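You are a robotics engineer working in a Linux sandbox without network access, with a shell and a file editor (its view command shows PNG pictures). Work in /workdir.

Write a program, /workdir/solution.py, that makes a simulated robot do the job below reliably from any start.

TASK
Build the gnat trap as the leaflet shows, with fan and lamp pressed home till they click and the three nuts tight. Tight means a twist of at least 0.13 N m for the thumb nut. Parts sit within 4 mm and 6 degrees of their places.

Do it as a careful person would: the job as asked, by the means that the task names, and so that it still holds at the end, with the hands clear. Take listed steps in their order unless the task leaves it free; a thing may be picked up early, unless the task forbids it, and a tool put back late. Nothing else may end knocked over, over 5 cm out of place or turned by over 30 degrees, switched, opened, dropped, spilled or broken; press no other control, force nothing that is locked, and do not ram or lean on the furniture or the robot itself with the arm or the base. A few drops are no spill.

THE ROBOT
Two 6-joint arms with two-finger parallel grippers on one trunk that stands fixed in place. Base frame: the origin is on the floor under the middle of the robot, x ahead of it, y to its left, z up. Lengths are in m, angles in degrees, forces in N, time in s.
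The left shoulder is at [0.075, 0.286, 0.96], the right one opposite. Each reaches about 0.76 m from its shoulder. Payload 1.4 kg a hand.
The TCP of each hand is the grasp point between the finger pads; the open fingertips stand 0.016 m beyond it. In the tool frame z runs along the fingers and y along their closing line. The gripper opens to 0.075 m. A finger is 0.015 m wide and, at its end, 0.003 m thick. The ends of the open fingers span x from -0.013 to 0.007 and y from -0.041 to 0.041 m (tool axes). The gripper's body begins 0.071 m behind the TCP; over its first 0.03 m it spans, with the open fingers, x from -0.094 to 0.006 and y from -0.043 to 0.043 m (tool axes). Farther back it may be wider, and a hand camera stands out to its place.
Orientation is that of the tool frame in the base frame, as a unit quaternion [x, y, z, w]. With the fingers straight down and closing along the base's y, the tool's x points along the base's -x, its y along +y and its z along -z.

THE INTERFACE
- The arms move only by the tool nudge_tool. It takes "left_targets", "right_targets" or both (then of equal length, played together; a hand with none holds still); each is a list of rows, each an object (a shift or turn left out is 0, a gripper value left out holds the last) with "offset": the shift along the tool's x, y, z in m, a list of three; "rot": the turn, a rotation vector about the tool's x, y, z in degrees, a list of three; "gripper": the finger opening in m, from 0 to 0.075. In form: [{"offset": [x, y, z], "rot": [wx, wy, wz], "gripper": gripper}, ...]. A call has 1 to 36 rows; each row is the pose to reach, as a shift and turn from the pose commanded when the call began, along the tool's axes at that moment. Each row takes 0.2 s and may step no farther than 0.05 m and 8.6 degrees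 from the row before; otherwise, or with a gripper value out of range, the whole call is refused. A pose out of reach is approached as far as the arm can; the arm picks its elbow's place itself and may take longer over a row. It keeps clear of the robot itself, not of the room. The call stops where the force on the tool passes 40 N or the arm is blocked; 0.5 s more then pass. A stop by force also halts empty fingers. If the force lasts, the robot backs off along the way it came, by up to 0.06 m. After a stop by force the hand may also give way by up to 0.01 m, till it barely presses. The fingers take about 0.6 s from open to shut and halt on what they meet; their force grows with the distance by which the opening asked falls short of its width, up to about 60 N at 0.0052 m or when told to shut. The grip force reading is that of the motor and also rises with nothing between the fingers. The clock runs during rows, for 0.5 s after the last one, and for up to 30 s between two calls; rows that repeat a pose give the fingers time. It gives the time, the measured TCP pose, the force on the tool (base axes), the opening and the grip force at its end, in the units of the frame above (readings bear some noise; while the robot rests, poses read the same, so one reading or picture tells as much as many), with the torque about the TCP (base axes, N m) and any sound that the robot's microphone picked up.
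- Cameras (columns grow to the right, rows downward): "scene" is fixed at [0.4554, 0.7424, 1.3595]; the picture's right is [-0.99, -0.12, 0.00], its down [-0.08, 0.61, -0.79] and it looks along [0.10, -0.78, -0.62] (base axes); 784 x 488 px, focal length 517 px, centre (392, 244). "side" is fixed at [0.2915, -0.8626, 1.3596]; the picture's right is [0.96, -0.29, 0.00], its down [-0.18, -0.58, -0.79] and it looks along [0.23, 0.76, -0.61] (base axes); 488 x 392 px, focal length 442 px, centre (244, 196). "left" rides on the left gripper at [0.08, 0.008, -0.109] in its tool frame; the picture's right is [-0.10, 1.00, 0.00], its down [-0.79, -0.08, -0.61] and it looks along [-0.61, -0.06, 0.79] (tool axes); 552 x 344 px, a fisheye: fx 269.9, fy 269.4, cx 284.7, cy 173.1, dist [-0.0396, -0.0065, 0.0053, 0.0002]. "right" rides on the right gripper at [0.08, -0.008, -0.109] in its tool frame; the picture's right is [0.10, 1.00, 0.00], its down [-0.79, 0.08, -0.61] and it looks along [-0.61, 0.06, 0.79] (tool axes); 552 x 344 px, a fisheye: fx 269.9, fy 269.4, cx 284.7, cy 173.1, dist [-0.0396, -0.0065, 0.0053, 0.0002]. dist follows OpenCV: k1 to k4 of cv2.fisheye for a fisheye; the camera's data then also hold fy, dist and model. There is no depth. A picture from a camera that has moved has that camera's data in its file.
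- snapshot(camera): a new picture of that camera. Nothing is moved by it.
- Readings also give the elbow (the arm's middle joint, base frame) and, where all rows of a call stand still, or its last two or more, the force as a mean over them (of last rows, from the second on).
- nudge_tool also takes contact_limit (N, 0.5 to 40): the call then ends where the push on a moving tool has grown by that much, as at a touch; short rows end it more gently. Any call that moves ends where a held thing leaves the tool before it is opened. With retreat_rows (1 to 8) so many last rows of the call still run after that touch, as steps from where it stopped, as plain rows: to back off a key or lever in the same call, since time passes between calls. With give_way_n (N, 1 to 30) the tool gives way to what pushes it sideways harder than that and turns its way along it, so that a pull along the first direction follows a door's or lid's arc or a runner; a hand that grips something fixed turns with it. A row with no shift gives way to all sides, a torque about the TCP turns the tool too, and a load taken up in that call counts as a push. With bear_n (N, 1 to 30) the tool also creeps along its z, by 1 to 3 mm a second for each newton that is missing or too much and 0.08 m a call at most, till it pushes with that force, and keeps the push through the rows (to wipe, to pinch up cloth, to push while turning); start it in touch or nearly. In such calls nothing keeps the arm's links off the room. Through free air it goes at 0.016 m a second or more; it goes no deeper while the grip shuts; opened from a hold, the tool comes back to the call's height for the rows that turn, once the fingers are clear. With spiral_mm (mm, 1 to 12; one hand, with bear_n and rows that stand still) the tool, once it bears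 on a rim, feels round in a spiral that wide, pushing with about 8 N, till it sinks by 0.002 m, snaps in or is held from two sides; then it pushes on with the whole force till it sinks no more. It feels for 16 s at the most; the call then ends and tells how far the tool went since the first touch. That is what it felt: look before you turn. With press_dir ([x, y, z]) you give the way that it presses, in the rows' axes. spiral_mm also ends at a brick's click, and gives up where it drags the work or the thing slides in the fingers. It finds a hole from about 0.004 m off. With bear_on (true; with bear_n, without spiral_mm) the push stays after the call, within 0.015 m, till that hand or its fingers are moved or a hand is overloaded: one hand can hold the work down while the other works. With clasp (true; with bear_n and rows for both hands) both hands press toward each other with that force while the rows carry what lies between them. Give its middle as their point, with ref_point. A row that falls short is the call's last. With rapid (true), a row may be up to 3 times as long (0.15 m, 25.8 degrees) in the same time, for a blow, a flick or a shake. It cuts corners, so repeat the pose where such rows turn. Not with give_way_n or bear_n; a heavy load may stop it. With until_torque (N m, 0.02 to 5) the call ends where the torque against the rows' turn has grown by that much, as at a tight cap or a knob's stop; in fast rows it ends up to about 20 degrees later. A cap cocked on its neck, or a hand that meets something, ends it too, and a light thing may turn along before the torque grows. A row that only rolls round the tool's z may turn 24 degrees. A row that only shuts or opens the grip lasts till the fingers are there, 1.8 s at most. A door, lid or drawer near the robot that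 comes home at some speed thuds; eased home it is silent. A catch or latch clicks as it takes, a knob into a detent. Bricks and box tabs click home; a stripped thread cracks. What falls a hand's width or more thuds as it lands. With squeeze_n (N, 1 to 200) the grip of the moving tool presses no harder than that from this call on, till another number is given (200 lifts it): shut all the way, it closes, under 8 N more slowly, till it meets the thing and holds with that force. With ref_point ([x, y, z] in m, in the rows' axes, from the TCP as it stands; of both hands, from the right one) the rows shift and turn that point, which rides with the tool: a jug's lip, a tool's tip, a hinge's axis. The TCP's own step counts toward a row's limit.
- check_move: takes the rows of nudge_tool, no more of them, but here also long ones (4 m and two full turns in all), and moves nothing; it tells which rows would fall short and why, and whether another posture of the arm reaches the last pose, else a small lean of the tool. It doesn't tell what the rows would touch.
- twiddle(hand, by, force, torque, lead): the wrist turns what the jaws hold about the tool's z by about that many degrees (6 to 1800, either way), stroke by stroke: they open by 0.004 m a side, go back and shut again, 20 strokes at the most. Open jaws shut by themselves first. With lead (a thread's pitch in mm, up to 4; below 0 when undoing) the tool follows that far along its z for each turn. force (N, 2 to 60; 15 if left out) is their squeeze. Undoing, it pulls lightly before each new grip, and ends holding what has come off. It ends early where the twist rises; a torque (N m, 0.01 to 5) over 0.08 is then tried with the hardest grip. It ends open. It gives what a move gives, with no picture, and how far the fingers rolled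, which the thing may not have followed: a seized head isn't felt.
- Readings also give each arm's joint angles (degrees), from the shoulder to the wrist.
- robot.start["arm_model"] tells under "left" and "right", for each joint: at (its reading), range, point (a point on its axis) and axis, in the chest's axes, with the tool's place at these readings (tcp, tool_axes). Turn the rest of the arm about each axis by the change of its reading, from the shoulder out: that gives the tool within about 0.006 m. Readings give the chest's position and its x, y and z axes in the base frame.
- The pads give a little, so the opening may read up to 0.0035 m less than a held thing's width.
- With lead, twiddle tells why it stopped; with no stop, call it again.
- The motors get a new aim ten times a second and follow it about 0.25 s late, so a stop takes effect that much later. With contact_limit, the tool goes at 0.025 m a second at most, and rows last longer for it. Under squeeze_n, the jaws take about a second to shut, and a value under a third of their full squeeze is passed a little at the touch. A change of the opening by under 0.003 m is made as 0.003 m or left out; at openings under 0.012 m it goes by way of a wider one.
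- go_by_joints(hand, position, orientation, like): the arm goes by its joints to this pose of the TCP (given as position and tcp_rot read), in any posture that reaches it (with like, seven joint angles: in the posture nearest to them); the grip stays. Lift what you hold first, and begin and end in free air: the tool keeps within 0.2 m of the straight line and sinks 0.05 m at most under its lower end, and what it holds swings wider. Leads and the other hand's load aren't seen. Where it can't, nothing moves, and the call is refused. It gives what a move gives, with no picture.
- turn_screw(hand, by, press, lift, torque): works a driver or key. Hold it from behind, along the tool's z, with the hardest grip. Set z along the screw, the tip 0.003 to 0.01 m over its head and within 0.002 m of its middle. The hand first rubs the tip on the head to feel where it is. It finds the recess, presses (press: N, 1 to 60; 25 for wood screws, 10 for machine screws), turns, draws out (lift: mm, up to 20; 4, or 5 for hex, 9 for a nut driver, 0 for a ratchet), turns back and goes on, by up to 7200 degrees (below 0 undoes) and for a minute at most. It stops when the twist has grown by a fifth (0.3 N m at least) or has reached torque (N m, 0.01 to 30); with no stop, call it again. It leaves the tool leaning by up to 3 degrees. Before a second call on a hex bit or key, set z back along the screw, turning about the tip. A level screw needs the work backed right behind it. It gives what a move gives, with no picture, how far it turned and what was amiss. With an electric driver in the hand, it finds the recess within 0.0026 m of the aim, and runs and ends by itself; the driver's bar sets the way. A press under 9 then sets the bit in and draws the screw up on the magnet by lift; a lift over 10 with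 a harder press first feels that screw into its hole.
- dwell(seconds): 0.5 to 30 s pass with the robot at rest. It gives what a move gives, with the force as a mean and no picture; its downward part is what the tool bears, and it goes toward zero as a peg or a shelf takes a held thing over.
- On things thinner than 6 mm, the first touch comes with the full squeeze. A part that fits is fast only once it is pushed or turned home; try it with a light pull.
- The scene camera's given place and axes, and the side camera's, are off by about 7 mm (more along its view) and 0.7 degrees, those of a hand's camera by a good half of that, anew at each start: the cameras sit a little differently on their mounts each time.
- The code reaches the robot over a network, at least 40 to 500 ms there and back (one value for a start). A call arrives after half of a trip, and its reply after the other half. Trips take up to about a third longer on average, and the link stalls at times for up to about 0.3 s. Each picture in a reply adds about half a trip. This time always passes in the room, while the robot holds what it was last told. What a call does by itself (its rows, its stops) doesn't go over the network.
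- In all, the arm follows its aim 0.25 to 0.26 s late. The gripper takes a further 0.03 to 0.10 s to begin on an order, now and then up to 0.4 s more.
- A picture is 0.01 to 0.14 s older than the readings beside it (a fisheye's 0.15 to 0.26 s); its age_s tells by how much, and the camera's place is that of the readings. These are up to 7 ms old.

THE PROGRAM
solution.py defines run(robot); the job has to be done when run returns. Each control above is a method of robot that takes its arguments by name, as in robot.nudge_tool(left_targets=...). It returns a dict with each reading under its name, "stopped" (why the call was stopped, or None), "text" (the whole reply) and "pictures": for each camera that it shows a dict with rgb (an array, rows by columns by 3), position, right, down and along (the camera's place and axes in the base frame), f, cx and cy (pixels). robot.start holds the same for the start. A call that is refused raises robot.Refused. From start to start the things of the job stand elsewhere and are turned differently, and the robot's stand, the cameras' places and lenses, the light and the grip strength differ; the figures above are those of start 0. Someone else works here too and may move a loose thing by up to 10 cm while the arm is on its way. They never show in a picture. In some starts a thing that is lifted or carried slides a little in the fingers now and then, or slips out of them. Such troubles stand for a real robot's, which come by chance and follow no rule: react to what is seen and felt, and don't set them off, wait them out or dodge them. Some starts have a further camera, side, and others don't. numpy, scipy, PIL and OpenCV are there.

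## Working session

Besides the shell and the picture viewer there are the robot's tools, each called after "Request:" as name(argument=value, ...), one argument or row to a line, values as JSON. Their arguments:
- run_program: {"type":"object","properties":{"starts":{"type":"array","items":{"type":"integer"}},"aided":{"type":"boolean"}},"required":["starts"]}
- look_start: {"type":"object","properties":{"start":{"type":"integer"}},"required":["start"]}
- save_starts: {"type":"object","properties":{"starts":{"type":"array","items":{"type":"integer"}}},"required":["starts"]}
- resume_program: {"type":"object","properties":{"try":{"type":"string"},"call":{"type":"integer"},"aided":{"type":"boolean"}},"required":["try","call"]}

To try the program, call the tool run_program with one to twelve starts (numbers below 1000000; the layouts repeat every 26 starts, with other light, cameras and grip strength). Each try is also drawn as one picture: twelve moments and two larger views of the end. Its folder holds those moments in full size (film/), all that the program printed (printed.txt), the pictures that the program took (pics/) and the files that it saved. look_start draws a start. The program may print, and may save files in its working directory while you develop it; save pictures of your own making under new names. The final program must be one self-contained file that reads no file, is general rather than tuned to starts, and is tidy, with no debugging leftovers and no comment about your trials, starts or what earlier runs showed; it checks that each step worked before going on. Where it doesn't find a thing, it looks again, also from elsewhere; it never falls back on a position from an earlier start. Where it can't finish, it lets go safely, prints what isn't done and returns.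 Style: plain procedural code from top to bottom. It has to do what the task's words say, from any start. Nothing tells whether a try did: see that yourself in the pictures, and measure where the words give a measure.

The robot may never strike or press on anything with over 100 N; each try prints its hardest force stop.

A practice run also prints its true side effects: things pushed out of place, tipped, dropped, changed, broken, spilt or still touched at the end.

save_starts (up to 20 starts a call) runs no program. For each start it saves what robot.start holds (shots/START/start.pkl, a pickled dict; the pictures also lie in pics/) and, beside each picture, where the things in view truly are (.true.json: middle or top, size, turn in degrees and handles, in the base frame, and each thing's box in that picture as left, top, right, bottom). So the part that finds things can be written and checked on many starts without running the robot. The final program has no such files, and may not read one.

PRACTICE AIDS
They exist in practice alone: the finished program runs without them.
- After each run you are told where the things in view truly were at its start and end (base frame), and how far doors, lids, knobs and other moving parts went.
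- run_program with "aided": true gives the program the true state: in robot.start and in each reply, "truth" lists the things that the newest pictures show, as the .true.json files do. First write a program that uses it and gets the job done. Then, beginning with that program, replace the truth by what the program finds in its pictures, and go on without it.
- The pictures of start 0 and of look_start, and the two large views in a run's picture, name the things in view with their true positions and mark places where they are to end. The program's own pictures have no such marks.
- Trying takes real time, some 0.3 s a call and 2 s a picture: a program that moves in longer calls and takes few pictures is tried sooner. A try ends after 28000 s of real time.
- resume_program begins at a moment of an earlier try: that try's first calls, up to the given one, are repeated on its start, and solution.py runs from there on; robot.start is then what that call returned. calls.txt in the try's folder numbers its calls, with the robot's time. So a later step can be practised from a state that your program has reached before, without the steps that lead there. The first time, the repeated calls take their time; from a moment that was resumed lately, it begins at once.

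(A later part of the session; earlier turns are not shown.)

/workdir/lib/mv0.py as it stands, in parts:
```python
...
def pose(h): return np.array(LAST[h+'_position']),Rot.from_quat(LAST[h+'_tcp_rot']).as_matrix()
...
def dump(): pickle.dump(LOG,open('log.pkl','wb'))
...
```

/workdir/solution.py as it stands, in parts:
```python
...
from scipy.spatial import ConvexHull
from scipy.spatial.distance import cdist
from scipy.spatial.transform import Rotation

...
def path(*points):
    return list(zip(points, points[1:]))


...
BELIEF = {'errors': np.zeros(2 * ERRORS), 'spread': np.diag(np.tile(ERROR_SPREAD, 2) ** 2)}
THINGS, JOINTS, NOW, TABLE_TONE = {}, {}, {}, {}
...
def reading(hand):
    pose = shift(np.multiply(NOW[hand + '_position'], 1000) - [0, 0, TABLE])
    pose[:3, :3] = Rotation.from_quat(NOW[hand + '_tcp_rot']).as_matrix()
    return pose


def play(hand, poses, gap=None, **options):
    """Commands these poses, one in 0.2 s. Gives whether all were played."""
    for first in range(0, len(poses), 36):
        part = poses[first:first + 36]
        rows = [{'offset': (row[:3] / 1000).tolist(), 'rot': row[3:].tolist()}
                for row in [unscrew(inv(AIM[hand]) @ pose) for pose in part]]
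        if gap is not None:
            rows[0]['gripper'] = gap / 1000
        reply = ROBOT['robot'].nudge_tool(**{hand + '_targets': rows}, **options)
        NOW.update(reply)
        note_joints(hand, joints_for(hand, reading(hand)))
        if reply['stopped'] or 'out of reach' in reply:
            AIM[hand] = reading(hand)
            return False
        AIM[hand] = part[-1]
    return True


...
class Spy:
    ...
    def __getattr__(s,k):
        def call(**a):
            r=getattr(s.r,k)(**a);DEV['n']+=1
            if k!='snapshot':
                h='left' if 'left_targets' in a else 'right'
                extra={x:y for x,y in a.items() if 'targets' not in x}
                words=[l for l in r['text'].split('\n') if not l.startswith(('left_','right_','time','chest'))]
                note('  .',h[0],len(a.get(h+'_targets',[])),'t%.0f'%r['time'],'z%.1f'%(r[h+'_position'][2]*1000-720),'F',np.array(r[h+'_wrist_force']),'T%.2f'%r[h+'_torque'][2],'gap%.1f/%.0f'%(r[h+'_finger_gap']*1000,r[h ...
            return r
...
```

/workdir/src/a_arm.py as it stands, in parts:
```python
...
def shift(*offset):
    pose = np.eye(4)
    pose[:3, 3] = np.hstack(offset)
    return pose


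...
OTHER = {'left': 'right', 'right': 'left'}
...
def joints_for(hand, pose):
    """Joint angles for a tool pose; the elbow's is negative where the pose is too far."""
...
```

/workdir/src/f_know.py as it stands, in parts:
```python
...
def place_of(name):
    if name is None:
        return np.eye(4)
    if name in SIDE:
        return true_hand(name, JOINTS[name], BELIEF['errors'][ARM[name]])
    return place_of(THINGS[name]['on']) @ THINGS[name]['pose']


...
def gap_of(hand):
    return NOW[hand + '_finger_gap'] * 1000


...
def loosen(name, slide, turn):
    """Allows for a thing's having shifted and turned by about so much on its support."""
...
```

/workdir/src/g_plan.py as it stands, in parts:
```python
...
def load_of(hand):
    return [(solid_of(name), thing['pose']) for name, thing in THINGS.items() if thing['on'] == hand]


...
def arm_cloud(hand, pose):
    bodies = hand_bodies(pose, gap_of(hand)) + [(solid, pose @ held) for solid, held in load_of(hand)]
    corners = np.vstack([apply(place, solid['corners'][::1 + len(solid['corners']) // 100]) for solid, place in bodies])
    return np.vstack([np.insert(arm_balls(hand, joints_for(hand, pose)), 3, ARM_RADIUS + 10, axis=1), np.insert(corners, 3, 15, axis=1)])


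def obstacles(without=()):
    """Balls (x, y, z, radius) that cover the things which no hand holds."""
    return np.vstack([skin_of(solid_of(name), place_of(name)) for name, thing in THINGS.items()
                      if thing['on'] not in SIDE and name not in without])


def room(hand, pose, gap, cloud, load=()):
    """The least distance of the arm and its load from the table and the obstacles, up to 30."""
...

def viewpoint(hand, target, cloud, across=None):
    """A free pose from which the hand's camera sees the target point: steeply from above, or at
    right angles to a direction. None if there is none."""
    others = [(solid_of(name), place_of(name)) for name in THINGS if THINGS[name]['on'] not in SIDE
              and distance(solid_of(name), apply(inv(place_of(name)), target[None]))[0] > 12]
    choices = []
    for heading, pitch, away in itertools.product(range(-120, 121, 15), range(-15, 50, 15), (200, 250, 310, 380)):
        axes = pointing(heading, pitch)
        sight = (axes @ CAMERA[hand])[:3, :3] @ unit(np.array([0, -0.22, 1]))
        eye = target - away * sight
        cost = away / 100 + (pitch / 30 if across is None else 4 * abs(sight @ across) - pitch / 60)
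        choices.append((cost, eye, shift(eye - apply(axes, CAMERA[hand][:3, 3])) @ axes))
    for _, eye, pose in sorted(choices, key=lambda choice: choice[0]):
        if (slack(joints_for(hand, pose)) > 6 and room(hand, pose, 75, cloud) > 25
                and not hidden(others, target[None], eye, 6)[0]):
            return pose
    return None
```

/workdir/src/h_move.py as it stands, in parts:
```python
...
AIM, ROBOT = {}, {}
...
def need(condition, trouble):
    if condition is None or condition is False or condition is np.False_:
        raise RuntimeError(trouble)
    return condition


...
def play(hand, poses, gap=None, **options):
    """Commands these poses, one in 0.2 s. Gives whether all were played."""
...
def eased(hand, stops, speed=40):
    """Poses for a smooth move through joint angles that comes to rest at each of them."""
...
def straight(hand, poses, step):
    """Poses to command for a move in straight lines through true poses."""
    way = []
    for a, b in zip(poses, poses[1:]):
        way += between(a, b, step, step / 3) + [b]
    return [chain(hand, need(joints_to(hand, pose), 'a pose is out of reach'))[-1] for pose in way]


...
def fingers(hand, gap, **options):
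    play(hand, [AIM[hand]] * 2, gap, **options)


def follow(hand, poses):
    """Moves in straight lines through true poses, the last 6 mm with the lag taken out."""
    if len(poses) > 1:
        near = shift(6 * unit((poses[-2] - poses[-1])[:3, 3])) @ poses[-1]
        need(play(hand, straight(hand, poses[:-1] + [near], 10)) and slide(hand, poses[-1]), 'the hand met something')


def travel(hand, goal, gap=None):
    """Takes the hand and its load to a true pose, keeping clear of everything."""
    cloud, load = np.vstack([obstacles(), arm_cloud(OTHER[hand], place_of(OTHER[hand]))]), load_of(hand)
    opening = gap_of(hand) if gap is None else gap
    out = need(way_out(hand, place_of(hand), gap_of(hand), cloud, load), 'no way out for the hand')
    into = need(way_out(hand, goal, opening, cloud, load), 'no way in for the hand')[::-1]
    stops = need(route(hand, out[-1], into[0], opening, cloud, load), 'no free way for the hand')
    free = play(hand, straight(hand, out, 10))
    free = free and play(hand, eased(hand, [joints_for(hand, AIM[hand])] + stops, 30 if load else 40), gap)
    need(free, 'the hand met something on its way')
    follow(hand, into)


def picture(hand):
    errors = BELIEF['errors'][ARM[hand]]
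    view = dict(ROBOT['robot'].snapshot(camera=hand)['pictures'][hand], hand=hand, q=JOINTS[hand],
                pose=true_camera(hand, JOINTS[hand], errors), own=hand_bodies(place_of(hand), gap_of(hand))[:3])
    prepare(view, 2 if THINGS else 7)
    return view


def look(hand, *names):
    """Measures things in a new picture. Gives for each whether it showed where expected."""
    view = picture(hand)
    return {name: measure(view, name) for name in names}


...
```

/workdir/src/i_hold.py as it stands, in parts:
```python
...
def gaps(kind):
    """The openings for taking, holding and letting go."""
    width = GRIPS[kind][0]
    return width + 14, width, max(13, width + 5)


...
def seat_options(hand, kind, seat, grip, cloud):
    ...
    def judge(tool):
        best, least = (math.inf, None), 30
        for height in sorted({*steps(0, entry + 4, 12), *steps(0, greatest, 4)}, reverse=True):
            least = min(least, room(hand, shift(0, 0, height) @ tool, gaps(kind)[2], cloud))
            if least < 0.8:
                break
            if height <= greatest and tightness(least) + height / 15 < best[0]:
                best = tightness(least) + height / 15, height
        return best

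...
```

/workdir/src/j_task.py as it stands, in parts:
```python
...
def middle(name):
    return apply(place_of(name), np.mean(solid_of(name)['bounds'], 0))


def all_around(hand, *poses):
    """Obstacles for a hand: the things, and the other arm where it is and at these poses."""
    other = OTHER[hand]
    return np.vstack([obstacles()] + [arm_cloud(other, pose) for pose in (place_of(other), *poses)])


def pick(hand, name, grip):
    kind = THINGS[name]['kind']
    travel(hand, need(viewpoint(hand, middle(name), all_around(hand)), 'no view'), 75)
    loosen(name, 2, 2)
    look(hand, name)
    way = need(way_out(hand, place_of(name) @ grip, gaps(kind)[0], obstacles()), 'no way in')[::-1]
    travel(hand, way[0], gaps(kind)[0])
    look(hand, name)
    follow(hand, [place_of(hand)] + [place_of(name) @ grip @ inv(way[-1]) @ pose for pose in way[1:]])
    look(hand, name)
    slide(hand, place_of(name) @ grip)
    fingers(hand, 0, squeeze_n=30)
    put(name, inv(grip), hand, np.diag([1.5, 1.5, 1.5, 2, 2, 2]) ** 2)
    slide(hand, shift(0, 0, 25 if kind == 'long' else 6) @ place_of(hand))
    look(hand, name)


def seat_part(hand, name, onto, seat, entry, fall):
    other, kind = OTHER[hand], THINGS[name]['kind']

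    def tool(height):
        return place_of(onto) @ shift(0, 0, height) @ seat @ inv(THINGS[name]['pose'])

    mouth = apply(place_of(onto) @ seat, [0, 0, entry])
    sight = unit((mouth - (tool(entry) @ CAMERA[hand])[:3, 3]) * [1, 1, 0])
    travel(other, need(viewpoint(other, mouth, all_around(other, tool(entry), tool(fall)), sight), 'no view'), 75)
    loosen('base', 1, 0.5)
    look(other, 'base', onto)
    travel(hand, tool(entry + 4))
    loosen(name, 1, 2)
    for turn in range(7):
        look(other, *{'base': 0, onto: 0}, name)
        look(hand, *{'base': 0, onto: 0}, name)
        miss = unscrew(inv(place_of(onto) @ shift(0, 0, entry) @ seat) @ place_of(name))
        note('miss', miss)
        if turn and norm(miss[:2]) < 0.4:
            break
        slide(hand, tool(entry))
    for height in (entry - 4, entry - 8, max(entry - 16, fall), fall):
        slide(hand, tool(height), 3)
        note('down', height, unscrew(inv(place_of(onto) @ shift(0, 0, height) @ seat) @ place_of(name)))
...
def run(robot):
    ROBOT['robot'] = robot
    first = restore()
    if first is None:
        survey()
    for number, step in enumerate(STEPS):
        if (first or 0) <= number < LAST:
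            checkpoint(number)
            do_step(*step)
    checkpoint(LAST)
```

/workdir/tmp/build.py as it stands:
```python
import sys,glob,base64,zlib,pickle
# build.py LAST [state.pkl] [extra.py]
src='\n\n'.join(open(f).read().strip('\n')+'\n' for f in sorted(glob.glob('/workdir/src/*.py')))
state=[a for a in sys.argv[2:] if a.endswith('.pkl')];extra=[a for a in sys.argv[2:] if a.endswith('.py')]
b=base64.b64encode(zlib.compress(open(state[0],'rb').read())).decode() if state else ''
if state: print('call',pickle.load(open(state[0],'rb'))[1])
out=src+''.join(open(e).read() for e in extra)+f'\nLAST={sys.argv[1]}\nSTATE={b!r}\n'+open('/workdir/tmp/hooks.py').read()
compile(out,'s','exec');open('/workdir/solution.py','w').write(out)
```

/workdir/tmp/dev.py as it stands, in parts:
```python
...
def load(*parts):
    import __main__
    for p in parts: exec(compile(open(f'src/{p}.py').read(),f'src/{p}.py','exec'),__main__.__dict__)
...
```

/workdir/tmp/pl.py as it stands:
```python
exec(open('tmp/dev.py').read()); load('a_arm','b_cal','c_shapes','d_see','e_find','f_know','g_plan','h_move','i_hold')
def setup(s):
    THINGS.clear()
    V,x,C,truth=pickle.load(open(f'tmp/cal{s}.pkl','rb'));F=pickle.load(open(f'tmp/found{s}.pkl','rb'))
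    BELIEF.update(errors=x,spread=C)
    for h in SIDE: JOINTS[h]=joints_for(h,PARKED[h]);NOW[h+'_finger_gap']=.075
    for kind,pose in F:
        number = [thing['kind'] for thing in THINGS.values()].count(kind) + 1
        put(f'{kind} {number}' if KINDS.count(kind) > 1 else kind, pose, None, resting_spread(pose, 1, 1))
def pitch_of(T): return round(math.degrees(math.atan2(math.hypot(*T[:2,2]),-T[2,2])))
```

```bash
cd /workdir; sed -i "s/    ROBOT\['robot'\] = robot/    ROBOT['robot'] = robot\n    NOW.update(robot.start)/" src/j_task.py
cat > tmp/mock.py <<'E'
# mock.py start... : runs solution.py's motion logic on an ideal robot, pictures stubbed
import sys,os,pickle,time,glob
os.makedirs('/tmp/mock%d'%os.getpid(),exist_ok=True);os.chdir('/tmp/mock%d'%os.getpid())
SRC=open('/workdir/solution.py').read()
for s in map(int,sys.argv[1:]):
    G={};exec(compile(SRC,'solution.py','exec'),G);np=G['np']
    if os.path.exists('log.txt'): os.remove('log.txt')
    class R:
        Refused=ValueError
        def __init__(r):
            r.P=dict(G['PARKED']);r.gap={'left':.075,'right':.075};r.t=0;r.start=r.reply()
        def reply(r):
            d=dict(stopped=None,text='click',time=r.t)
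            for h in r.P:
                d.update({h+'_position':(r.P[h][:3,3]+[0,0,720])/1000,h+'_tcp_rot':G['Rotation'].from_matrix(r.P[h][:3,:3]).as_quat(),h+'_wrist_force':np.zeros(3),h+'_torque':np.zeros(3),h+'_finger_gap':r.gap[h],h+'_finger_force':0})
            return d
        def nudge_tool(r,**a):
            for h in r.P:
                rows=a.get(h+'_targets')
                if not rows: continue
                assert len(rows)<=36;last=np.eye(4)
                for w in rows:
                    T=G['screw'](np.r_[np.multiply(w['offset'],1000),w['rot']]);d=G['unscrew'](np.linalg.inv(last)@T);last=T
                    assert np.linalg.norm(d[:3])<50 and np.linalg.norm(d[3:])<8.6,d
                    if 'gripper' in w:
                        r.gap[h]=w['gripper']
                        if w['gripper']==0:
                            p=G['place_of'](h)[:3,3];n=min((n for n in G['THINGS'] if n.split()[0] in G['GRIPS']),key=lambda n:G['distance'](G['solid_of'](n),G['apply'](np.linalg.inv(G['place_of'](n)),p[None]))[0])
                            r.gap[h]=G['GRIPS'][n.split()[0]][0]/1000
                r.P[h]=r.P[h]@T;r.t+=.2*len(rows)+.6
            return r.reply()
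    def survey():
        k,_,*ds=pickle.load(open(f'/workdir/tmp/s0/{s}.pkl','rb'))
        for d,e in zip((G['BELIEF'],G['THINGS']),ds): d.update(e)
        for h in G['SIDE']: G['AIM'][h]=G['reading'](h);G['JOINTS'][h]=G['joints_for'](h,G['reading'](h))
    G['survey']=survey;G['picture']=lambda h:{'hand':h};G['measure']=lambda v,n:True;G['restore']=lambda:None
    if os.path.exists('/workdir/tmp/mockextra.py'): exec(open('/workdir/tmp/mockextra.py').read(),G)
    t0=time.time();r=R();G['run'](r)
    L=open('log.txt').read().split('\n')
    print(s,'calls',G['DEV']['n'],'t %.0f cpu %.0f'%(r.t,time.time()-t0),' | '.join(' '.join(l.split()[2:]) for l in L if ' plan ' in l[:11]),flush=True)
    if any('Traceback' in l or 'Error' in l for l in L): print('\n'.join(L[-14:]))
    os.system(f'cp log.txt /workdir/tmp/mock{s}.txt')
E
mkdir -p tmp/s0; cat > tmp/t3.py <<'E'
exec(open('tmp/pl.py').read())
for s in range(12):
    setup(s);pickle.dump((0,0,BELIEF,THINGS),open(f'tmp/s0/{s}.pkl','wb'))
E
python3 tmp/t3.py; python3 tmp/build.py 13; export OMP_NUM_THREADS=1; python3 tmp/mock.py 5 & python3 tmp/mock.py 0; wait
```

```text
::-1]
           ~~~~^^^^^^^^^^^^^^^^^^^^^^^^^^^^^^^^^^^^^^^^^^^^^^^^^^^^^^^^^^^^^^^^^^^^^
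  File "solution.py", line 921, in need
    raise RuntimeError(trouble)
RuntimeError: no way in for the hand

5 calls 8 t 20 cpu 10 cup left 33 0.0 1.7
  File "solution.py", line 1246, in do_step
    seat_part(hand, name, onto, inv(place_of(onto)) @ end @ inv(turn), entry, fall)
    ~~~~~~~~~^^^^^^^^^^^^^^^^^^^^^^^^^^^^^^^^^^^^^^^^^^^^^^^^^^^^^^^^^^^^^^^^^^^^^^
  File "solution.py", line 1208, in seat_part
    travel(hand, tool(entry + 4))
    ~~~~~~^^^^^^^^^^^^^^^^^^^^^^^
  File "solution.py", line 992, in travel
    into = need(way_out(hand, goal, opening, cloud, load), 'no way in for the hand')[::-1]
           ~~~~^^^^^^^^^^^^^^^^^^^^^^^^^^^^^^^^^^^^^^^^^^^^^^^^^^^^^^^^^^^^^^^^^^^^^
  File "solution.py", line 921, in need
    raise RuntimeError(trouble)
RuntimeError: no way in for the hand


 = need(route(hand, out[-1], into[0], opening, cloud, load), 'no free way for the hand')
  File "solution.py", line 921, in need
    raise RuntimeError(trouble)
RuntimeError: no free way for the hand

0 calls 206 t 532 cpu 27 cup left 57 0.0 1.9 | lure right 35 4.0 0.9 | short 1 right 55 18.75 2.2 | short 2 right 55 18.75 2.0 | short 3 right 55 18.75 2.0 | duct left 55 0.0 2.8 | rotor left 45 0.0 2.8 | grid left 45 0.0 1.7 | lamp left 80 0.0 1.4 | long 1 right 50 0.0 0.6
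    ~~~~~~~^^^^^^^
  File "solution.py", line 1245, in do_step
    pick(hand, name, turn @ grip)
    ~~~~^^^^^^^^^^^^^^^^^^^^^^^^^
  File "solution.py", line 1186, in pick
    travel(hand, way[0], gaps(kind)[0])
    ~~~~~~^^^^^^^^^^^^^^^^^^^^^^^^^^^^^
  File "solution.py", line 993, in travel
    stops = need(route(hand, out[-1], into[0], opening, cloud, load), 'no free way for the hand')
  File "solution.py", line 921, in need
    raise RuntimeError(trouble)
RuntimeError: no free way for the hand
```

```bash
cd /workdir; cat > tmp/mockextra.py <<'E'
_route=route
def route(hand,start,goal,gap,cloud,load=()):
    r=_route(hand,start,goal,gap,cloud,load)
    if r is None: print('ROUTE',hand,start[:3,3],goal[:3,3],joints_for(hand,start),joints_for(hand,goal),room(hand,start,gap,cloud,load),room(hand,goal,gap,cloud,load));pickle.dump((hand,start,goal,gap,cloud,load,BELIEF),open('/workdir/tmp/fail.pkl','wb'))
    return r
_wo=way_out
def way_out(hand,pose,gap,cloud,load=()):
    r=_wo(hand,pose,gap,cloud,load)
    if r is None and traceback.extract_stack()[-2].name in('travel','pick'): print('WAY',hand,pose[:3,3],joints_for(hand,pose),room(hand,pose,gap,cloud,load),room(hand,pose,gap,cloud),[round(room(hand,shift(0,0,z)@pose,gap,cloud,load),1) for z in range(-4,170,12)])
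    return r
E
export OMP_NUM_THREADS=1; python3 tmp/mock.py 5 | grep -A1 -E "ROUTE|WAY" & python3 tmp/mock.py 0 | grep -E "ROUTE|WAY"; wait
```

```text
WAY left [584.4  70.7  77.1] [ 22.1  57.3  64.9  26.   81.1 -13.9] -0.3516088758255478 -0.3516088758255478 [np.float64(-0.4), np.float64(-0.3), np.float64(2.3), np.float64(3.3), np.float64(9.8), np.float64(16.4), np.float64(20.0), np.float64(20.0), np.float64(20.0), np.float64(20.0), np.float64(20.0), np.float64(20.0), np.float64(20.0), np.float64(19.9), -99]
::-1]
ROUTE right [ 474.7 -251.5  124.9] [ 472.6 -236.8  146.4] [-5.1 38.7 87.8 54.8 75.2 84.9] [  9.1  11.  133.4 -14.3  91.2   1. ] 12.27947723685287 23.751459358229226
```

```bash
cd /workdir; python3 - <<'E'
s=open('src/h_move.py').read()
a=s.index("def travel(");b=s.index("def picture(")
s=s[:a]+'''def all_around(hand, *poses):
    """Obstacles for a hand: the things, and the other arm where it is and at these poses."""
    other = OTHER[hand]
    return np.vstack([obstacles()] + [arm_cloud(other, pose) for pose in (place_of(other), *poses)])


def travel(hand, goal):
    """Takes the hand and its load to a true pose, keeping clear of everything."""
    around = gap_of(hand), all_around(hand), load_of(hand)
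    out = need(way_out(hand, place_of(hand), *around), 'no way out for the hand')
    into = need(way_out(hand, goal, *around), 'no way in for the hand')[::-1]
    stops = need(route(hand, out[-1], into[0], *around), 'no free way for the hand')
    need(play(hand, straight(hand, out, 10))
         and play(hand, eased(hand, [joints_for(hand, AIM[hand])] + stops, 30 if load_of(hand) else 40)),
         'the hand met something on its way')
    follow(hand, into)


'''+s[b:]
open('src/h_move.py','w').write(s)
s=open('src/j_task.py').read()
a=s.index("def all_around");b=s.index("def pick(")
s=s[:a]+s[b:]
s=s.replace("""    travel(hand, need(viewpoint(hand, middle(name), all_around(hand)), 'no view'), 75)""","""    fingers(hand, gaps(kind)[0])
    travel(hand, need(viewpoint(hand, middle(name), gap_of(hand), all_around(hand)), 'no view'))""")
s=s.replace("travel(hand, way[0], gaps(kind)[0])","travel(hand, way[0])")
s=s.replace("""    travel(other, need(viewpoint(other, mouth, all_around(other, tool(entry), tool(fall)), sight), 'no view'), 75)""","""    fingers(other, 75)
    travel(other, need(viewpoint(other, mouth, 75, all_around(other, tool(entry), tool(fall)), sight), 'no view'))""")
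open('src/j_task.py','w').write(s)
s=open('src/g_plan.py').read()
s=s.replace("def viewpoint(hand, target, cloud,","def viewpoint(hand, target, gap, cloud,").replace("room(hand, pose, 75, cloud) > 25","room(hand, pose, gap, cloud) > 25")
open('src/g_plan.py','w').write(s)
s=open('src/i_hold.py').read()
s=s.replace("least = min(least, room(hand, shift(0, 0, height) @ tool, gaps(kind)[2], cloud))","least = min(least, *[room(hand, shift(0, 0, height) @ tool, gap, cloud) for gap in gaps(kind)[1:]])")
open('src/i_hold.py','w').write(s)
E
python3 tmp/build.py 13; export OMP_NUM_THREADS=1; python3 tmp/mock.py 5 10 >tmp/o1 & python3 tmp/mock.py 0 4 > tmp/o2; wait; cat tmp/o1 tmp/o2 | grep -E "ROUTE|WAY|calls|Error"
```

```text
    raise RuntimeError(trouble)
RuntimeError: no view
5 calls 223 t 544 cpu 47 cup left 57 0.0 1.9 | lure left 30 4.0 0.8 | short 1 left 55 18.75 2.2 | short 2 right 55 18.75 2.1 | short 3 right 55 18.75 2.1 | duct left 30 4.0 1.5 | rotor left 25 0.0 1.9 | grid left 25 0.0 1.1 | lamp left 80 0.0 1.9 | long 1 left 45 0.0 0.7
    raise RuntimeError(trouble)
RuntimeError: no view
    raise RuntimeError(trouble)
RuntimeError: no view
10 calls 32 t 80 cpu 17 cup left 57 0.0 1.9 | lure right 45 4.0 1.2
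    raise RuntimeError(trouble)
RuntimeError: no view
0 calls 312 t 766 cpu 47 cup left 57 0.0 1.9 | lure right 35 4.0 0.9 | short 1 right 55 18.75 2.2 | short 2 right 55 18.75 2.1 | short 3 right 55 18.75 2.1 | duct left 55 0.0 2.8 | rotor left 40 0.0 2.8 | grid left 45 0.0 1.8 | lamp left 80 0.0 1.4 | long 1 right 50 0.0 0.8 | long 2 right 35 0.0 0.5 | long 3 right 25 0.0 0.3 | roof right 35 0.0 0.6
4 calls 305 t 758 cpu 60 cup left 57 0.0 1.9 | lure right 30 4.0 0.9 | short 1 right 55 18.75 2.2 | short 2 right 55 18.75 2.6 | short 3 right 15 0.0 1.6 | duct left 55 0.0 2.0 | rotor left 25 0.0 1.8 | grid left 25 0.0 1.1 | lamp right 60 0.0 1.8 | long 1 right 45 0.0 0.7 | long 2 right 30 0.0 0.4 | long 3 right 25 0.0 0.4 | roof right 30 0.0 0.8
```

```bash
cd /workdir; tail -12 tmp/mock5.txt | cut -c1-200; tail -9 tmp/mock10.txt | cut -c1-200
```

```text
    do_step(*step)
    ~~~~~~~^^^^^^^
  File "solution.py", line 1247, in do_step
    seat_part(hand, name, onto, inv(place_of(onto)) @ end @ inv(turn), entry, fall)
    ~~~~~~~~~^^^^^^^^^^^^^^^^^^^^^^^^^^^^^^^^^^^^^^^^^^^^^^^^^^^^^^^^^^^^^^^^^^^^^^
  File "solution.py", line 1206, in seat_part
    travel(other, need(viewpoint(other, mouth, 75, all_around(other, tool(entry), tool(fall)), sight), 'no view'))
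                  ~~~~^^^^^^^^^^^^^^^^^^^^^^^^^^^^^^^^^^^^^^^^^^^^^^^^^^^^^^^^^^^^^^^^^^^^^^^^^^^^^^^^^^^^^^^^^^^
  File "solution.py", line 921, in need
    raise RuntimeError(trouble)
RuntimeError: no view

    seat_part(hand, name, onto, inv(place_of(onto)) @ end @ inv(turn), entry, fall)
    ~~~~~~~~~^^^^^^^^^^^^^^^^^^^^^^^^^^^^^^^^^^^^^^^^^^^^^^^^^^^^^^^^^^^^^^^^^^^^^^
  File "solution.py", line 1206, in seat_part
    travel(other, need(viewpoint(other, mouth, 75, all_around(other, tool(entry), tool(fall)), sight), 'no view'))
                  ~~~~^^^^^^^^^^^^^^^^^^^^^^^^^^^^^^^^^^^^^^^^^^^^^^^^^^^^^^^^^^^^^^^^^^^^^^^^^^^^^^^^^^^^^^^^^^^
  File "solution.py", line 921, in need
    raise RuntimeError(trouble)
RuntimeError: no view
```

```bash
cd /workdir; python3 - <<'E'
s=open('src/j_task.py').read()
s=s.replace("""    fingers(other, 75)
""","""    travel(hand, need(way_out(hand, tool(entry + 4), gap_of(hand), obstacles(), load_of(hand)), 'no way in')[-1])
    loosen(name, 1, 2)
    look(hand, 'base', name)
    fingers(other, 75)
""").replace("""    travel(hand, tool(entry + 4))
    loosen(name, 1, 2)
""","""    look(other, name)
    travel(hand, tool(entry + 4))
""").replace("""    look(other, 'base', onto)
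    look(other, name)
""","""    look(other, *{'base': 0, onto: 0}, name)
""")
open('src/j_task.py','w').write(s)
E
python3 tmp/build.py 13; export OMP_NUM_THREADS=1; python3 tmp/mock.py 5 >tmp/o1 & python3 tmp/mock.py 10 > tmp/o2; wait; cat tmp/o1 tmp/o2 | grep -E "ROUTE|WAY|calls|Error"; python3 tmp/build.py 4
```

```text
5 calls 317 t 771 cpu 52 cup left 57 0.0 1.9 | lure left 30 4.0 0.8 | short 1 left 55 18.75 2.2 | short 2 right 55 18.75 2.1 | short 3 right 55 18.75 2.1 | duct left 30 4.0 1.5 | rotor left 25 0.0 1.9 | grid left 25 0.0 1.1 | lamp left 80 0.0 1.9 | long 1 left 45 0.0 0.7 | long 2 left 40 0.0 0.6 | long 3 right 30 0.0 0.4 | roof right 45 0.0 0.9
    raise RuntimeError(trouble)
RuntimeError: no plan
10 calls 198 t 482 cpu 45 cup left 57 0.0 1.9 | lure right 45 4.0 1.2 | short 1 right 55 18.75 2.1 | short 2 left 55 18.75 2.2 | short 3 right 55 18.75 2.1 | duct left 35 12.0 1.8 | rotor left 30 0.0 1.9 | grid left 30 0.0 1.3
    raise RuntimeError(trouble)
RuntimeError: no plan
```

Request:
run_program(
  starts=[5,0],
)

```text
start 5: the program ran to its end; ended at 405 s after 227 calls; force stops 0; side effects: none; picture: runs/011_start5/film.png
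truly, at the start (base frame, m): gnat trap base middle [0.567, 0.05, 0.807], turned -88.0 degrees; catch cup middle [0.497, 0.216, 0.74], turned -26.0 degrees; scent lure middle [0.571, 0.335, 0.732], turned 37.0 degrees; fan duct middle [0.642, 0.233, 0.737], turned 91.0 degrees; lamp grid middle [0.572, 0.429, 0.732], turned 79.0 degrees; rain roof middle [0.613, -0.143, 0.736], turned 179.0 degrees; short spacer middle [0.597, -0.366, 0.742], turned 110.0 degrees; long spacer middle [0.478, -0.122, 0.774], turned -93.0 degrees; short spacer middle [0.448, -0.321, 0.742], turned 122.0 degrees; long spacer middle [0.475, -0.172, 0.774], turned -93.0 degrees; short spacer middle [0.354, -0.072, 0.742], turned -156.0 degrees; long spacer middle [0.473, -0.222, 0.774], turned -93.0 degrees; fan rotor middle [0.431, 0.409, 0.73], turned -89.0 degrees; violet lamp middle [0.348, 0.156, 0.731], turned -166.0 degrees; thumb nut middle [0.433, -0.036, 0.726], turned -156.0 degrees; thumb nut middle [0.353, -0.265, 0.726], turned 49.0 degrees
truly, at the end (base frame, m): gnat trap base middle [0.549, 0.062, 0.807], turned -103.0 degrees; catch cup middle [0.549, 0.061, 0.764], turned -77.0 degrees; scent lure middle [0.548, 0.061, 0.76], turned 13.0 degrees; fan duct middle [0.642, 0.233, 0.737], turned 91.0 degrees; lamp grid middle [0.572, 0.429, 0.732], turned 79.0 degrees; rain roof middle [0.613, -0.143, 0.736], turned 179.0 degrees; short spacer middle [0.597, -0.366, 0.742], turned 110.0 degrees; long spacer middle [0.478, -0.122, 0.774], turned -93.0 degrees; short spacer middle [0.531, 0.123, 0.766], turned 179.0 degrees; long spacer middle [0.475, -0.172, 0.774], turned -93.0 degrees; short spacer middle [0.611, 0.048, 0.766], turned -142.0 degrees; long spacer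 middle [0.473, -0.222, 0.774], turned -93.0 degrees; fan rotor middle [0.431, 0.409, 0.73], turned -89.0 degrees; violet lamp middle [0.348, 0.156, 0.731], turned -166.0 degrees; thumb nut middle [0.433, -0.036, 0.726], turned -156.0 degrees; thumb nut middle [0.353, -0.265, 0.726], turned 49.0 degrees

start 0: the program ran to its end; ended at 479 s after 225 calls; force stops 0; side effects: none; picture: runs/011_start0/film.png
truly, at the start (base frame, m): gnat trap base middle [0.59, -0.06, 0.807], turned -90.0 degrees; catch cup middle [0.46, 0.103, 0.74], turned 2.0 degrees; scent lure middle [0.392, 0.234, 0.732], turned -13.0 degrees; fan duct middle [0.708, 0.113, 0.737], turned 91.0 degrees; lamp grid middle [0.548, 0.333, 0.732], turned -15.0 degrees; rain roof middle [0.649, -0.264, 0.736], turned -104.0 degrees; short spacer middle [0.495, -0.413, 0.742], turned 0.0 degrees; long spacer middle [0.475, -0.193, 0.774], turned -85.0 degrees; short spacer middle [0.579, -0.531, 0.742], turned -17.0 degrees; long spacer middle [0.48, -0.243, 0.774], turned -85.0 degrees; short spacer middle [0.483, -0.49, 0.742], turned 88.0 degrees; long spacer middle [0.484, -0.293, 0.774], turned -85.0 degrees; fan rotor middle [0.546, 0.203, 0.73], turned 84.0 degrees; violet lamp middle [0.388, -0.017, 0.731], turned -166.0 degrees; thumb nut middle [0.426, -0.111, 0.726], turned -22.0 degrees; thumb nut middle [0.66, -0.452, 0.726], turned 13.0 degrees
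truly, at the end (base frame, m): gnat trap base middle [0.59, -0.06, 0.807], turned -90.0 degrees; catch cup middle [0.59, -0.061, 0.764], turned -29.0 degrees; scent lure middle [0.59, -0.061, 0.76], turned -62.0 degrees; fan duct middle [0.708, 0.113, 0.737], turned 91.0 degrees; lamp grid middle [0.548, 0.333, 0.732], turned -15.0 degrees; rain roof middle [0.649, -0.264, 0.736], turned -104.0 degrees; short spacer middle [0.557, -0.005, 0.766], turned 48.0 degrees; long spacer middle [0.475, -0.193, 0.774], turned -85.0 degrees; short spacer middle [0.579, -0.531, 0.742], turned -17.0 degrees; long spacer middle [0.48, -0.243, 0.774], turned -85.0 degrees; short spacer middle [0.654, -0.061, 0.766], turned 124.0 degrees; long spacer middle [0.484, -0.293, 0.774], turned -85.0 degrees; fan rotor middle [0.546, 0.203, 0.73], turned 84.0 degrees; violet lamp middle [0.388, -0.017, 0.731], turned -166.0 degrees; thumb nut middle [0.426, -0.111, 0.726], turned -22.0 degrees; thumb nut middle [0.66, -0.452, 0.726], turned 13.0 degrees
```

```bash
cd /workdir; head -12 runs/011_start5/calls.txt | cut -c1-150; sed -n '/== step 0/,/== step 1/p' runs/011_start5/log.txt | cut -c1-170; grep "== step" runs/011_start5/log.txt
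```

```text
1 4.0 s nudge_tool
2 6.2 s nudge_tool
3 8.0 s nudge_tool
4 8.1 s snapshot
5 11.2 s nudge_tool
6 11.3 s snapshot
7 14.9 s nudge_tool
8 15.0 s snapshot
9 17.9 s nudge_tool
10 18.0 s snapshot
11 22.1 s nudge_tool
12 22.2 s snapshot
  40 == step 0 real 95 cpu 37
  40 plan cup left 57 0.0 1.9
  41   . l 2 t106 z280.8 F [ 0.4 -0.1 -0.1] T-0.01 gap16.7/0  left joints allow a turn about the tool's z of: [110.0, -130.0]
  42   . l 31 t113 z91.1 F [0.7 0.2 0.6] T-0.02 gap16.7/0  left joints allow a turn about the tool's z of: [20.0, -220.0]
  43   see l cup True 0.89 316 [ 1.1 -0.9 -0.3  0.   0.   0. ]
  44   . l 30 t120 z85.7 F [-1.7  1.2  0.8] T-0.04 gap16.7/0  left joints allow a turn about the tool's z of: [110.0, -120.0]
  45   see l cup True 0.94 343 [-1.4  0.5 -1.2 -0.   0.2  0. ]
  46   . l 6 t122 z41.8 F [-1.7  0.   1.4] T0.01 gap16.7/0  left joints allow a turn about the tool's z of: [110.0, -120.0]
  47   . l 2 t123 z36.1 F [-1.5  0.9  1.7] T-0.04 gap16.7/0  left joints allow a turn about the tool's z of: [110.0, -120.0]
  48   see l cup True 0.74 187 [ 0.9  0.2  0.3  0.  -0.1  0. ]
  49   . l 2 t124 z36.9 F [-0.9  0.3  0.3] T-0.02 gap16.7/0  left joints allow a turn about the tool's z of: [120.0, -120.0]
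  50   . l 2 t126 z37.1 F [ 1.4 -1.4 -0.3] T-0.01 gap3.8/33 {'squeeze_n': 30} left joints allow a turn about the tool's z of: [120.0, -120.0]
  51   . l 2 t127 z40.8 F [ 0.2 -0.4 -1.8] T0.01 gap3.8/32  left joints allow a turn about the tool's z of: [120.0, -120.0]
  52   see l cup True 0.82 155 [ 1.5 -1.1  3.6  1.3  0.7  0. ]
  53   . l 3 t129 z55.2 F [-0.2  0.3 -2.7] T0.00 gap3.8/33  left joints allow a turn about the tool's z of: [120.0, -120.0]
  54   . l 27 t135 z235.4 F [-2.4  0.3 -0.6] T0.01 gap3.8/32  left joints allow a turn about the tool's z of: [100.0, -130.0]
  55   see l base True 0.75 87 [ 0.2  1.3 -0.4  0.   0.1  0.5]
  55   see l cup True 0.79 156 [ 0.6 -0.2  0.2 -0.1 -0.3  0. ]
  56   . r 2 t137 z279.8 F [0.9 0.1 0.1] T-0.02 gap75.0/0  right joints allow a turn about the tool's z of: [130.0, -110.0]
  57   . r 20 t141 z156.4 F [-0.6  0.1  0.7] T0.00 gap75.0/0  right joints allow a turn about the tool's z of: [140.0, -100.0]
  58   see r base True 0.70 590 [-2.6 -2.4  2.2  0.  -0.1 -0.4]
  58   see r cup True 0.73 132 [ 1.5  2.5 -1.8 -0.1 -0.1  0. ]
  59   . l 2 t143 z236.3 F [-2.4  0.2 -0.3] T0.01 gap3.8/33  left joints allow a turn about the tool's z of: [100.0, -130.0]
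  60   . l 17 t147 z77.4 F [1.5 0.6 0.3] T0.03 gap3.8/32  left joints allow a turn about the tool's z of: [100.0, -130.0]
  61   . l 2 t148 z70.7 F [-2.2  1.4  0.5] T0.03 gap3.8/33  left joints allow a turn about the tool's z of: [100.0, -130.0]
  62   see r base True 0.59 428 [-0.1 -0.4  0.1  0.  -0.  -0.1]
  62   see r cup True 0.69 88 [-0.3 -1.4 -1.7 -0.   0.2  0. ]
  63   see l base True 0.55 710 [-0.5  0.3 -0.3  0.  -0.  -0.1]
  63   see l cup True 0.68 95 [ 0.1  0.  -0.  -0.  -0.1  0. ]
  63 miss [-1.1 -0.   1.   0.2  0.6  0.1]
  64   . l 2 t149 z70.1 F [-1.4  0.8  0.5] T0.03 gap3.8/33  left joints allow a turn about the tool's z of: [100.0, -130.0]
  65   see r base True 0.60 426 [-0.  -0.1  0.   0.  -0.  -0. ]
  65   see r cup True 0.72 89 [-0.3 -0.2 -0.8 -0.   0.1  0. ]
  66   see l base True 0.54 708 [ 0.1  0.4 -0.3 -0.  -0.   0.1]
  66   see l cup True 0.61 97 [ 0.  0.  0. -0. -0.  0.]
  66 miss [ 0.5 -0.7  0.6  0.3  0.2 -0.3]
  67   . l 2 t151 z69.6 F [-0.2  1.4 -0.1] T-0.02 gap3.8/33  left joints allow a turn about the tool's z of: [100.0, -130.0]
  68   see r base True 0.60 425 [-0.  -0.1  0.   0.  -0.  -0. ]
  68   see r cup True 0.71 90 [-0.2 -0.1 -0.5 -0.   0.1  0. ]
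  69   see l base True 0.59 707 [ 0.   0.1 -0.1 -0.  -0.   0.1]
  69   see l cup True 0.55 97 [ 0.  0. -0.  0.  0.  0.]
  69 miss [ 0.6 -0.6  0.4  0.1 -0.4 -0.1]
  70   . l 2 t152 z69.4 F [-0.9 -0.7 -0.4] T0.02 gap3.8/32  left joints allow a turn about the tool's z of: [100.0, -130.0]
  71   see r base True 0.58 425 [-0.  -0.1  0.   0.   0.  -0. ]
  71   see r cup True 0.74 90 [-0.1 -0.1 -0.3 -0.   0.1  0. ]
  72   see l base True 0.62 705 [ 0.  0.  0. -0. -0. -0.]
  72   see l cup True 0.61 97 [ 0.  0. -0.  0.  0.  0.]
  72 miss [-0.3 -0.7 -0.1  0.1 -0.1 -0.1]
  73   . l 2 t154 z70.0 F [ 0.1 -0.3 -0.2] T-0.03 gap3.8/33  left joints allow a turn about the tool's z of: [100.0, -130.0]
  74   see r base True 0.58 426 [-0.  -0.1  0.   0.   0.  -0. ]
  74   see r cup True 0.73 89 [-0.1 -0.1 -0.3 -0.   0.   0. ]
  75   see l base True 0.58 700 [-0.2 -0.4  0.1 -0.   0.  -0. ]
  75   see l cup True 0.67 95 [ 0.  0.  0.  0. -0.  0.]
  75 miss [-0.2  0.1 -0.1 -0.3  0.1  0.3]
  76   . l 3 t155 z66.9 F [-1.   0.5  1.1] T0.02 gap3.8/33  left joints allow a turn about the tool's z of: [100.0, -130.0]
  76 down 7 [-0.5  0.4  1.6 -0.1  0.1  0. ]
  77   . l 3 t157 z62.2 F [-4.8  0.9  3.1] T0.13 gap3.8/32  left joints allow a turn about the tool's z of: [100.0, -130.0]
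  77 down 3 [ 1.1  0.3  0.8 -0.2  0.1  0. ]
  78   . l 3 t158 z61.3 F [-5.9  3.7  9.2] T0.21 gap3.8/32  left joints allow a turn about the tool's z of: [100.0, -130.0]
  78 down 0.0 [ 1.1 -0.2  2.9 -0.4 -0.3  0. ]
  79   . l 3 t159 z60.6 F [-9.4  5.1 13.3] T0.27 gap3.8/33  left joints allow a turn about the tool's z of: [100.0, -130.0]
  79 down 0.0 [ 1.9 -1.   2.1 -0.5 -0.5 -0.1]
  80   see r base True 0.55 408 [ 0. -0.  0.  0. -0. -0.]
  80   see r cup True 0.73 56 [-0.1  0.1 -0.2  1.1 -0.3  0. ]
  80 at [ 1.8 -0.9  1.9  0.6 -0.8 -0.1]
  81   . l 2 t161 z62.6 F [0.4 0.1 0.4] T0.00 gap12.7/0  left joints allow a turn about the tool's z of: [100.0, -130.0]
  82   . l 17 t165 z218.4 F [ 0.2 -0.4 -0.3] T-0.01 gap12.7/0  left joints allow a turn about the tool's z of: [100.0, -130.0]
  83   . l 25 t171 z281.3 F [ 0.7 -0.9 -0.8] T-0.02 gap12.7/0  left joints allow a turn about the tool's z of: [110.0, -130.0]
  84   see r base True 0.65 464 [ 1.1 -0.1  0.   0.   0.   0. ]
  84   see r cup True 0.64 128 [ 0.5  0.   2.5 -0.5  0.6  0. ]
  84 seated [ 0.5  0.   2.5 -0.5  0.6 -0. ]
  85   . r 19 t176 z281.1 F [-0.6  0.2 -1.6] T0.00 gap75.0/0  right joints allow a turn about the tool's z of: [130.0, -110.0]
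  85 == step 1 real 209 cpu 67
  40 == step 0 real 95 cpu 37
  85 == step 1 real 209 cpu 67
 128 == step 2 real 277 cpu 72
 181 == step 3 real 370 cpu 79
 227 == step 4 real 466 cpu 86
```

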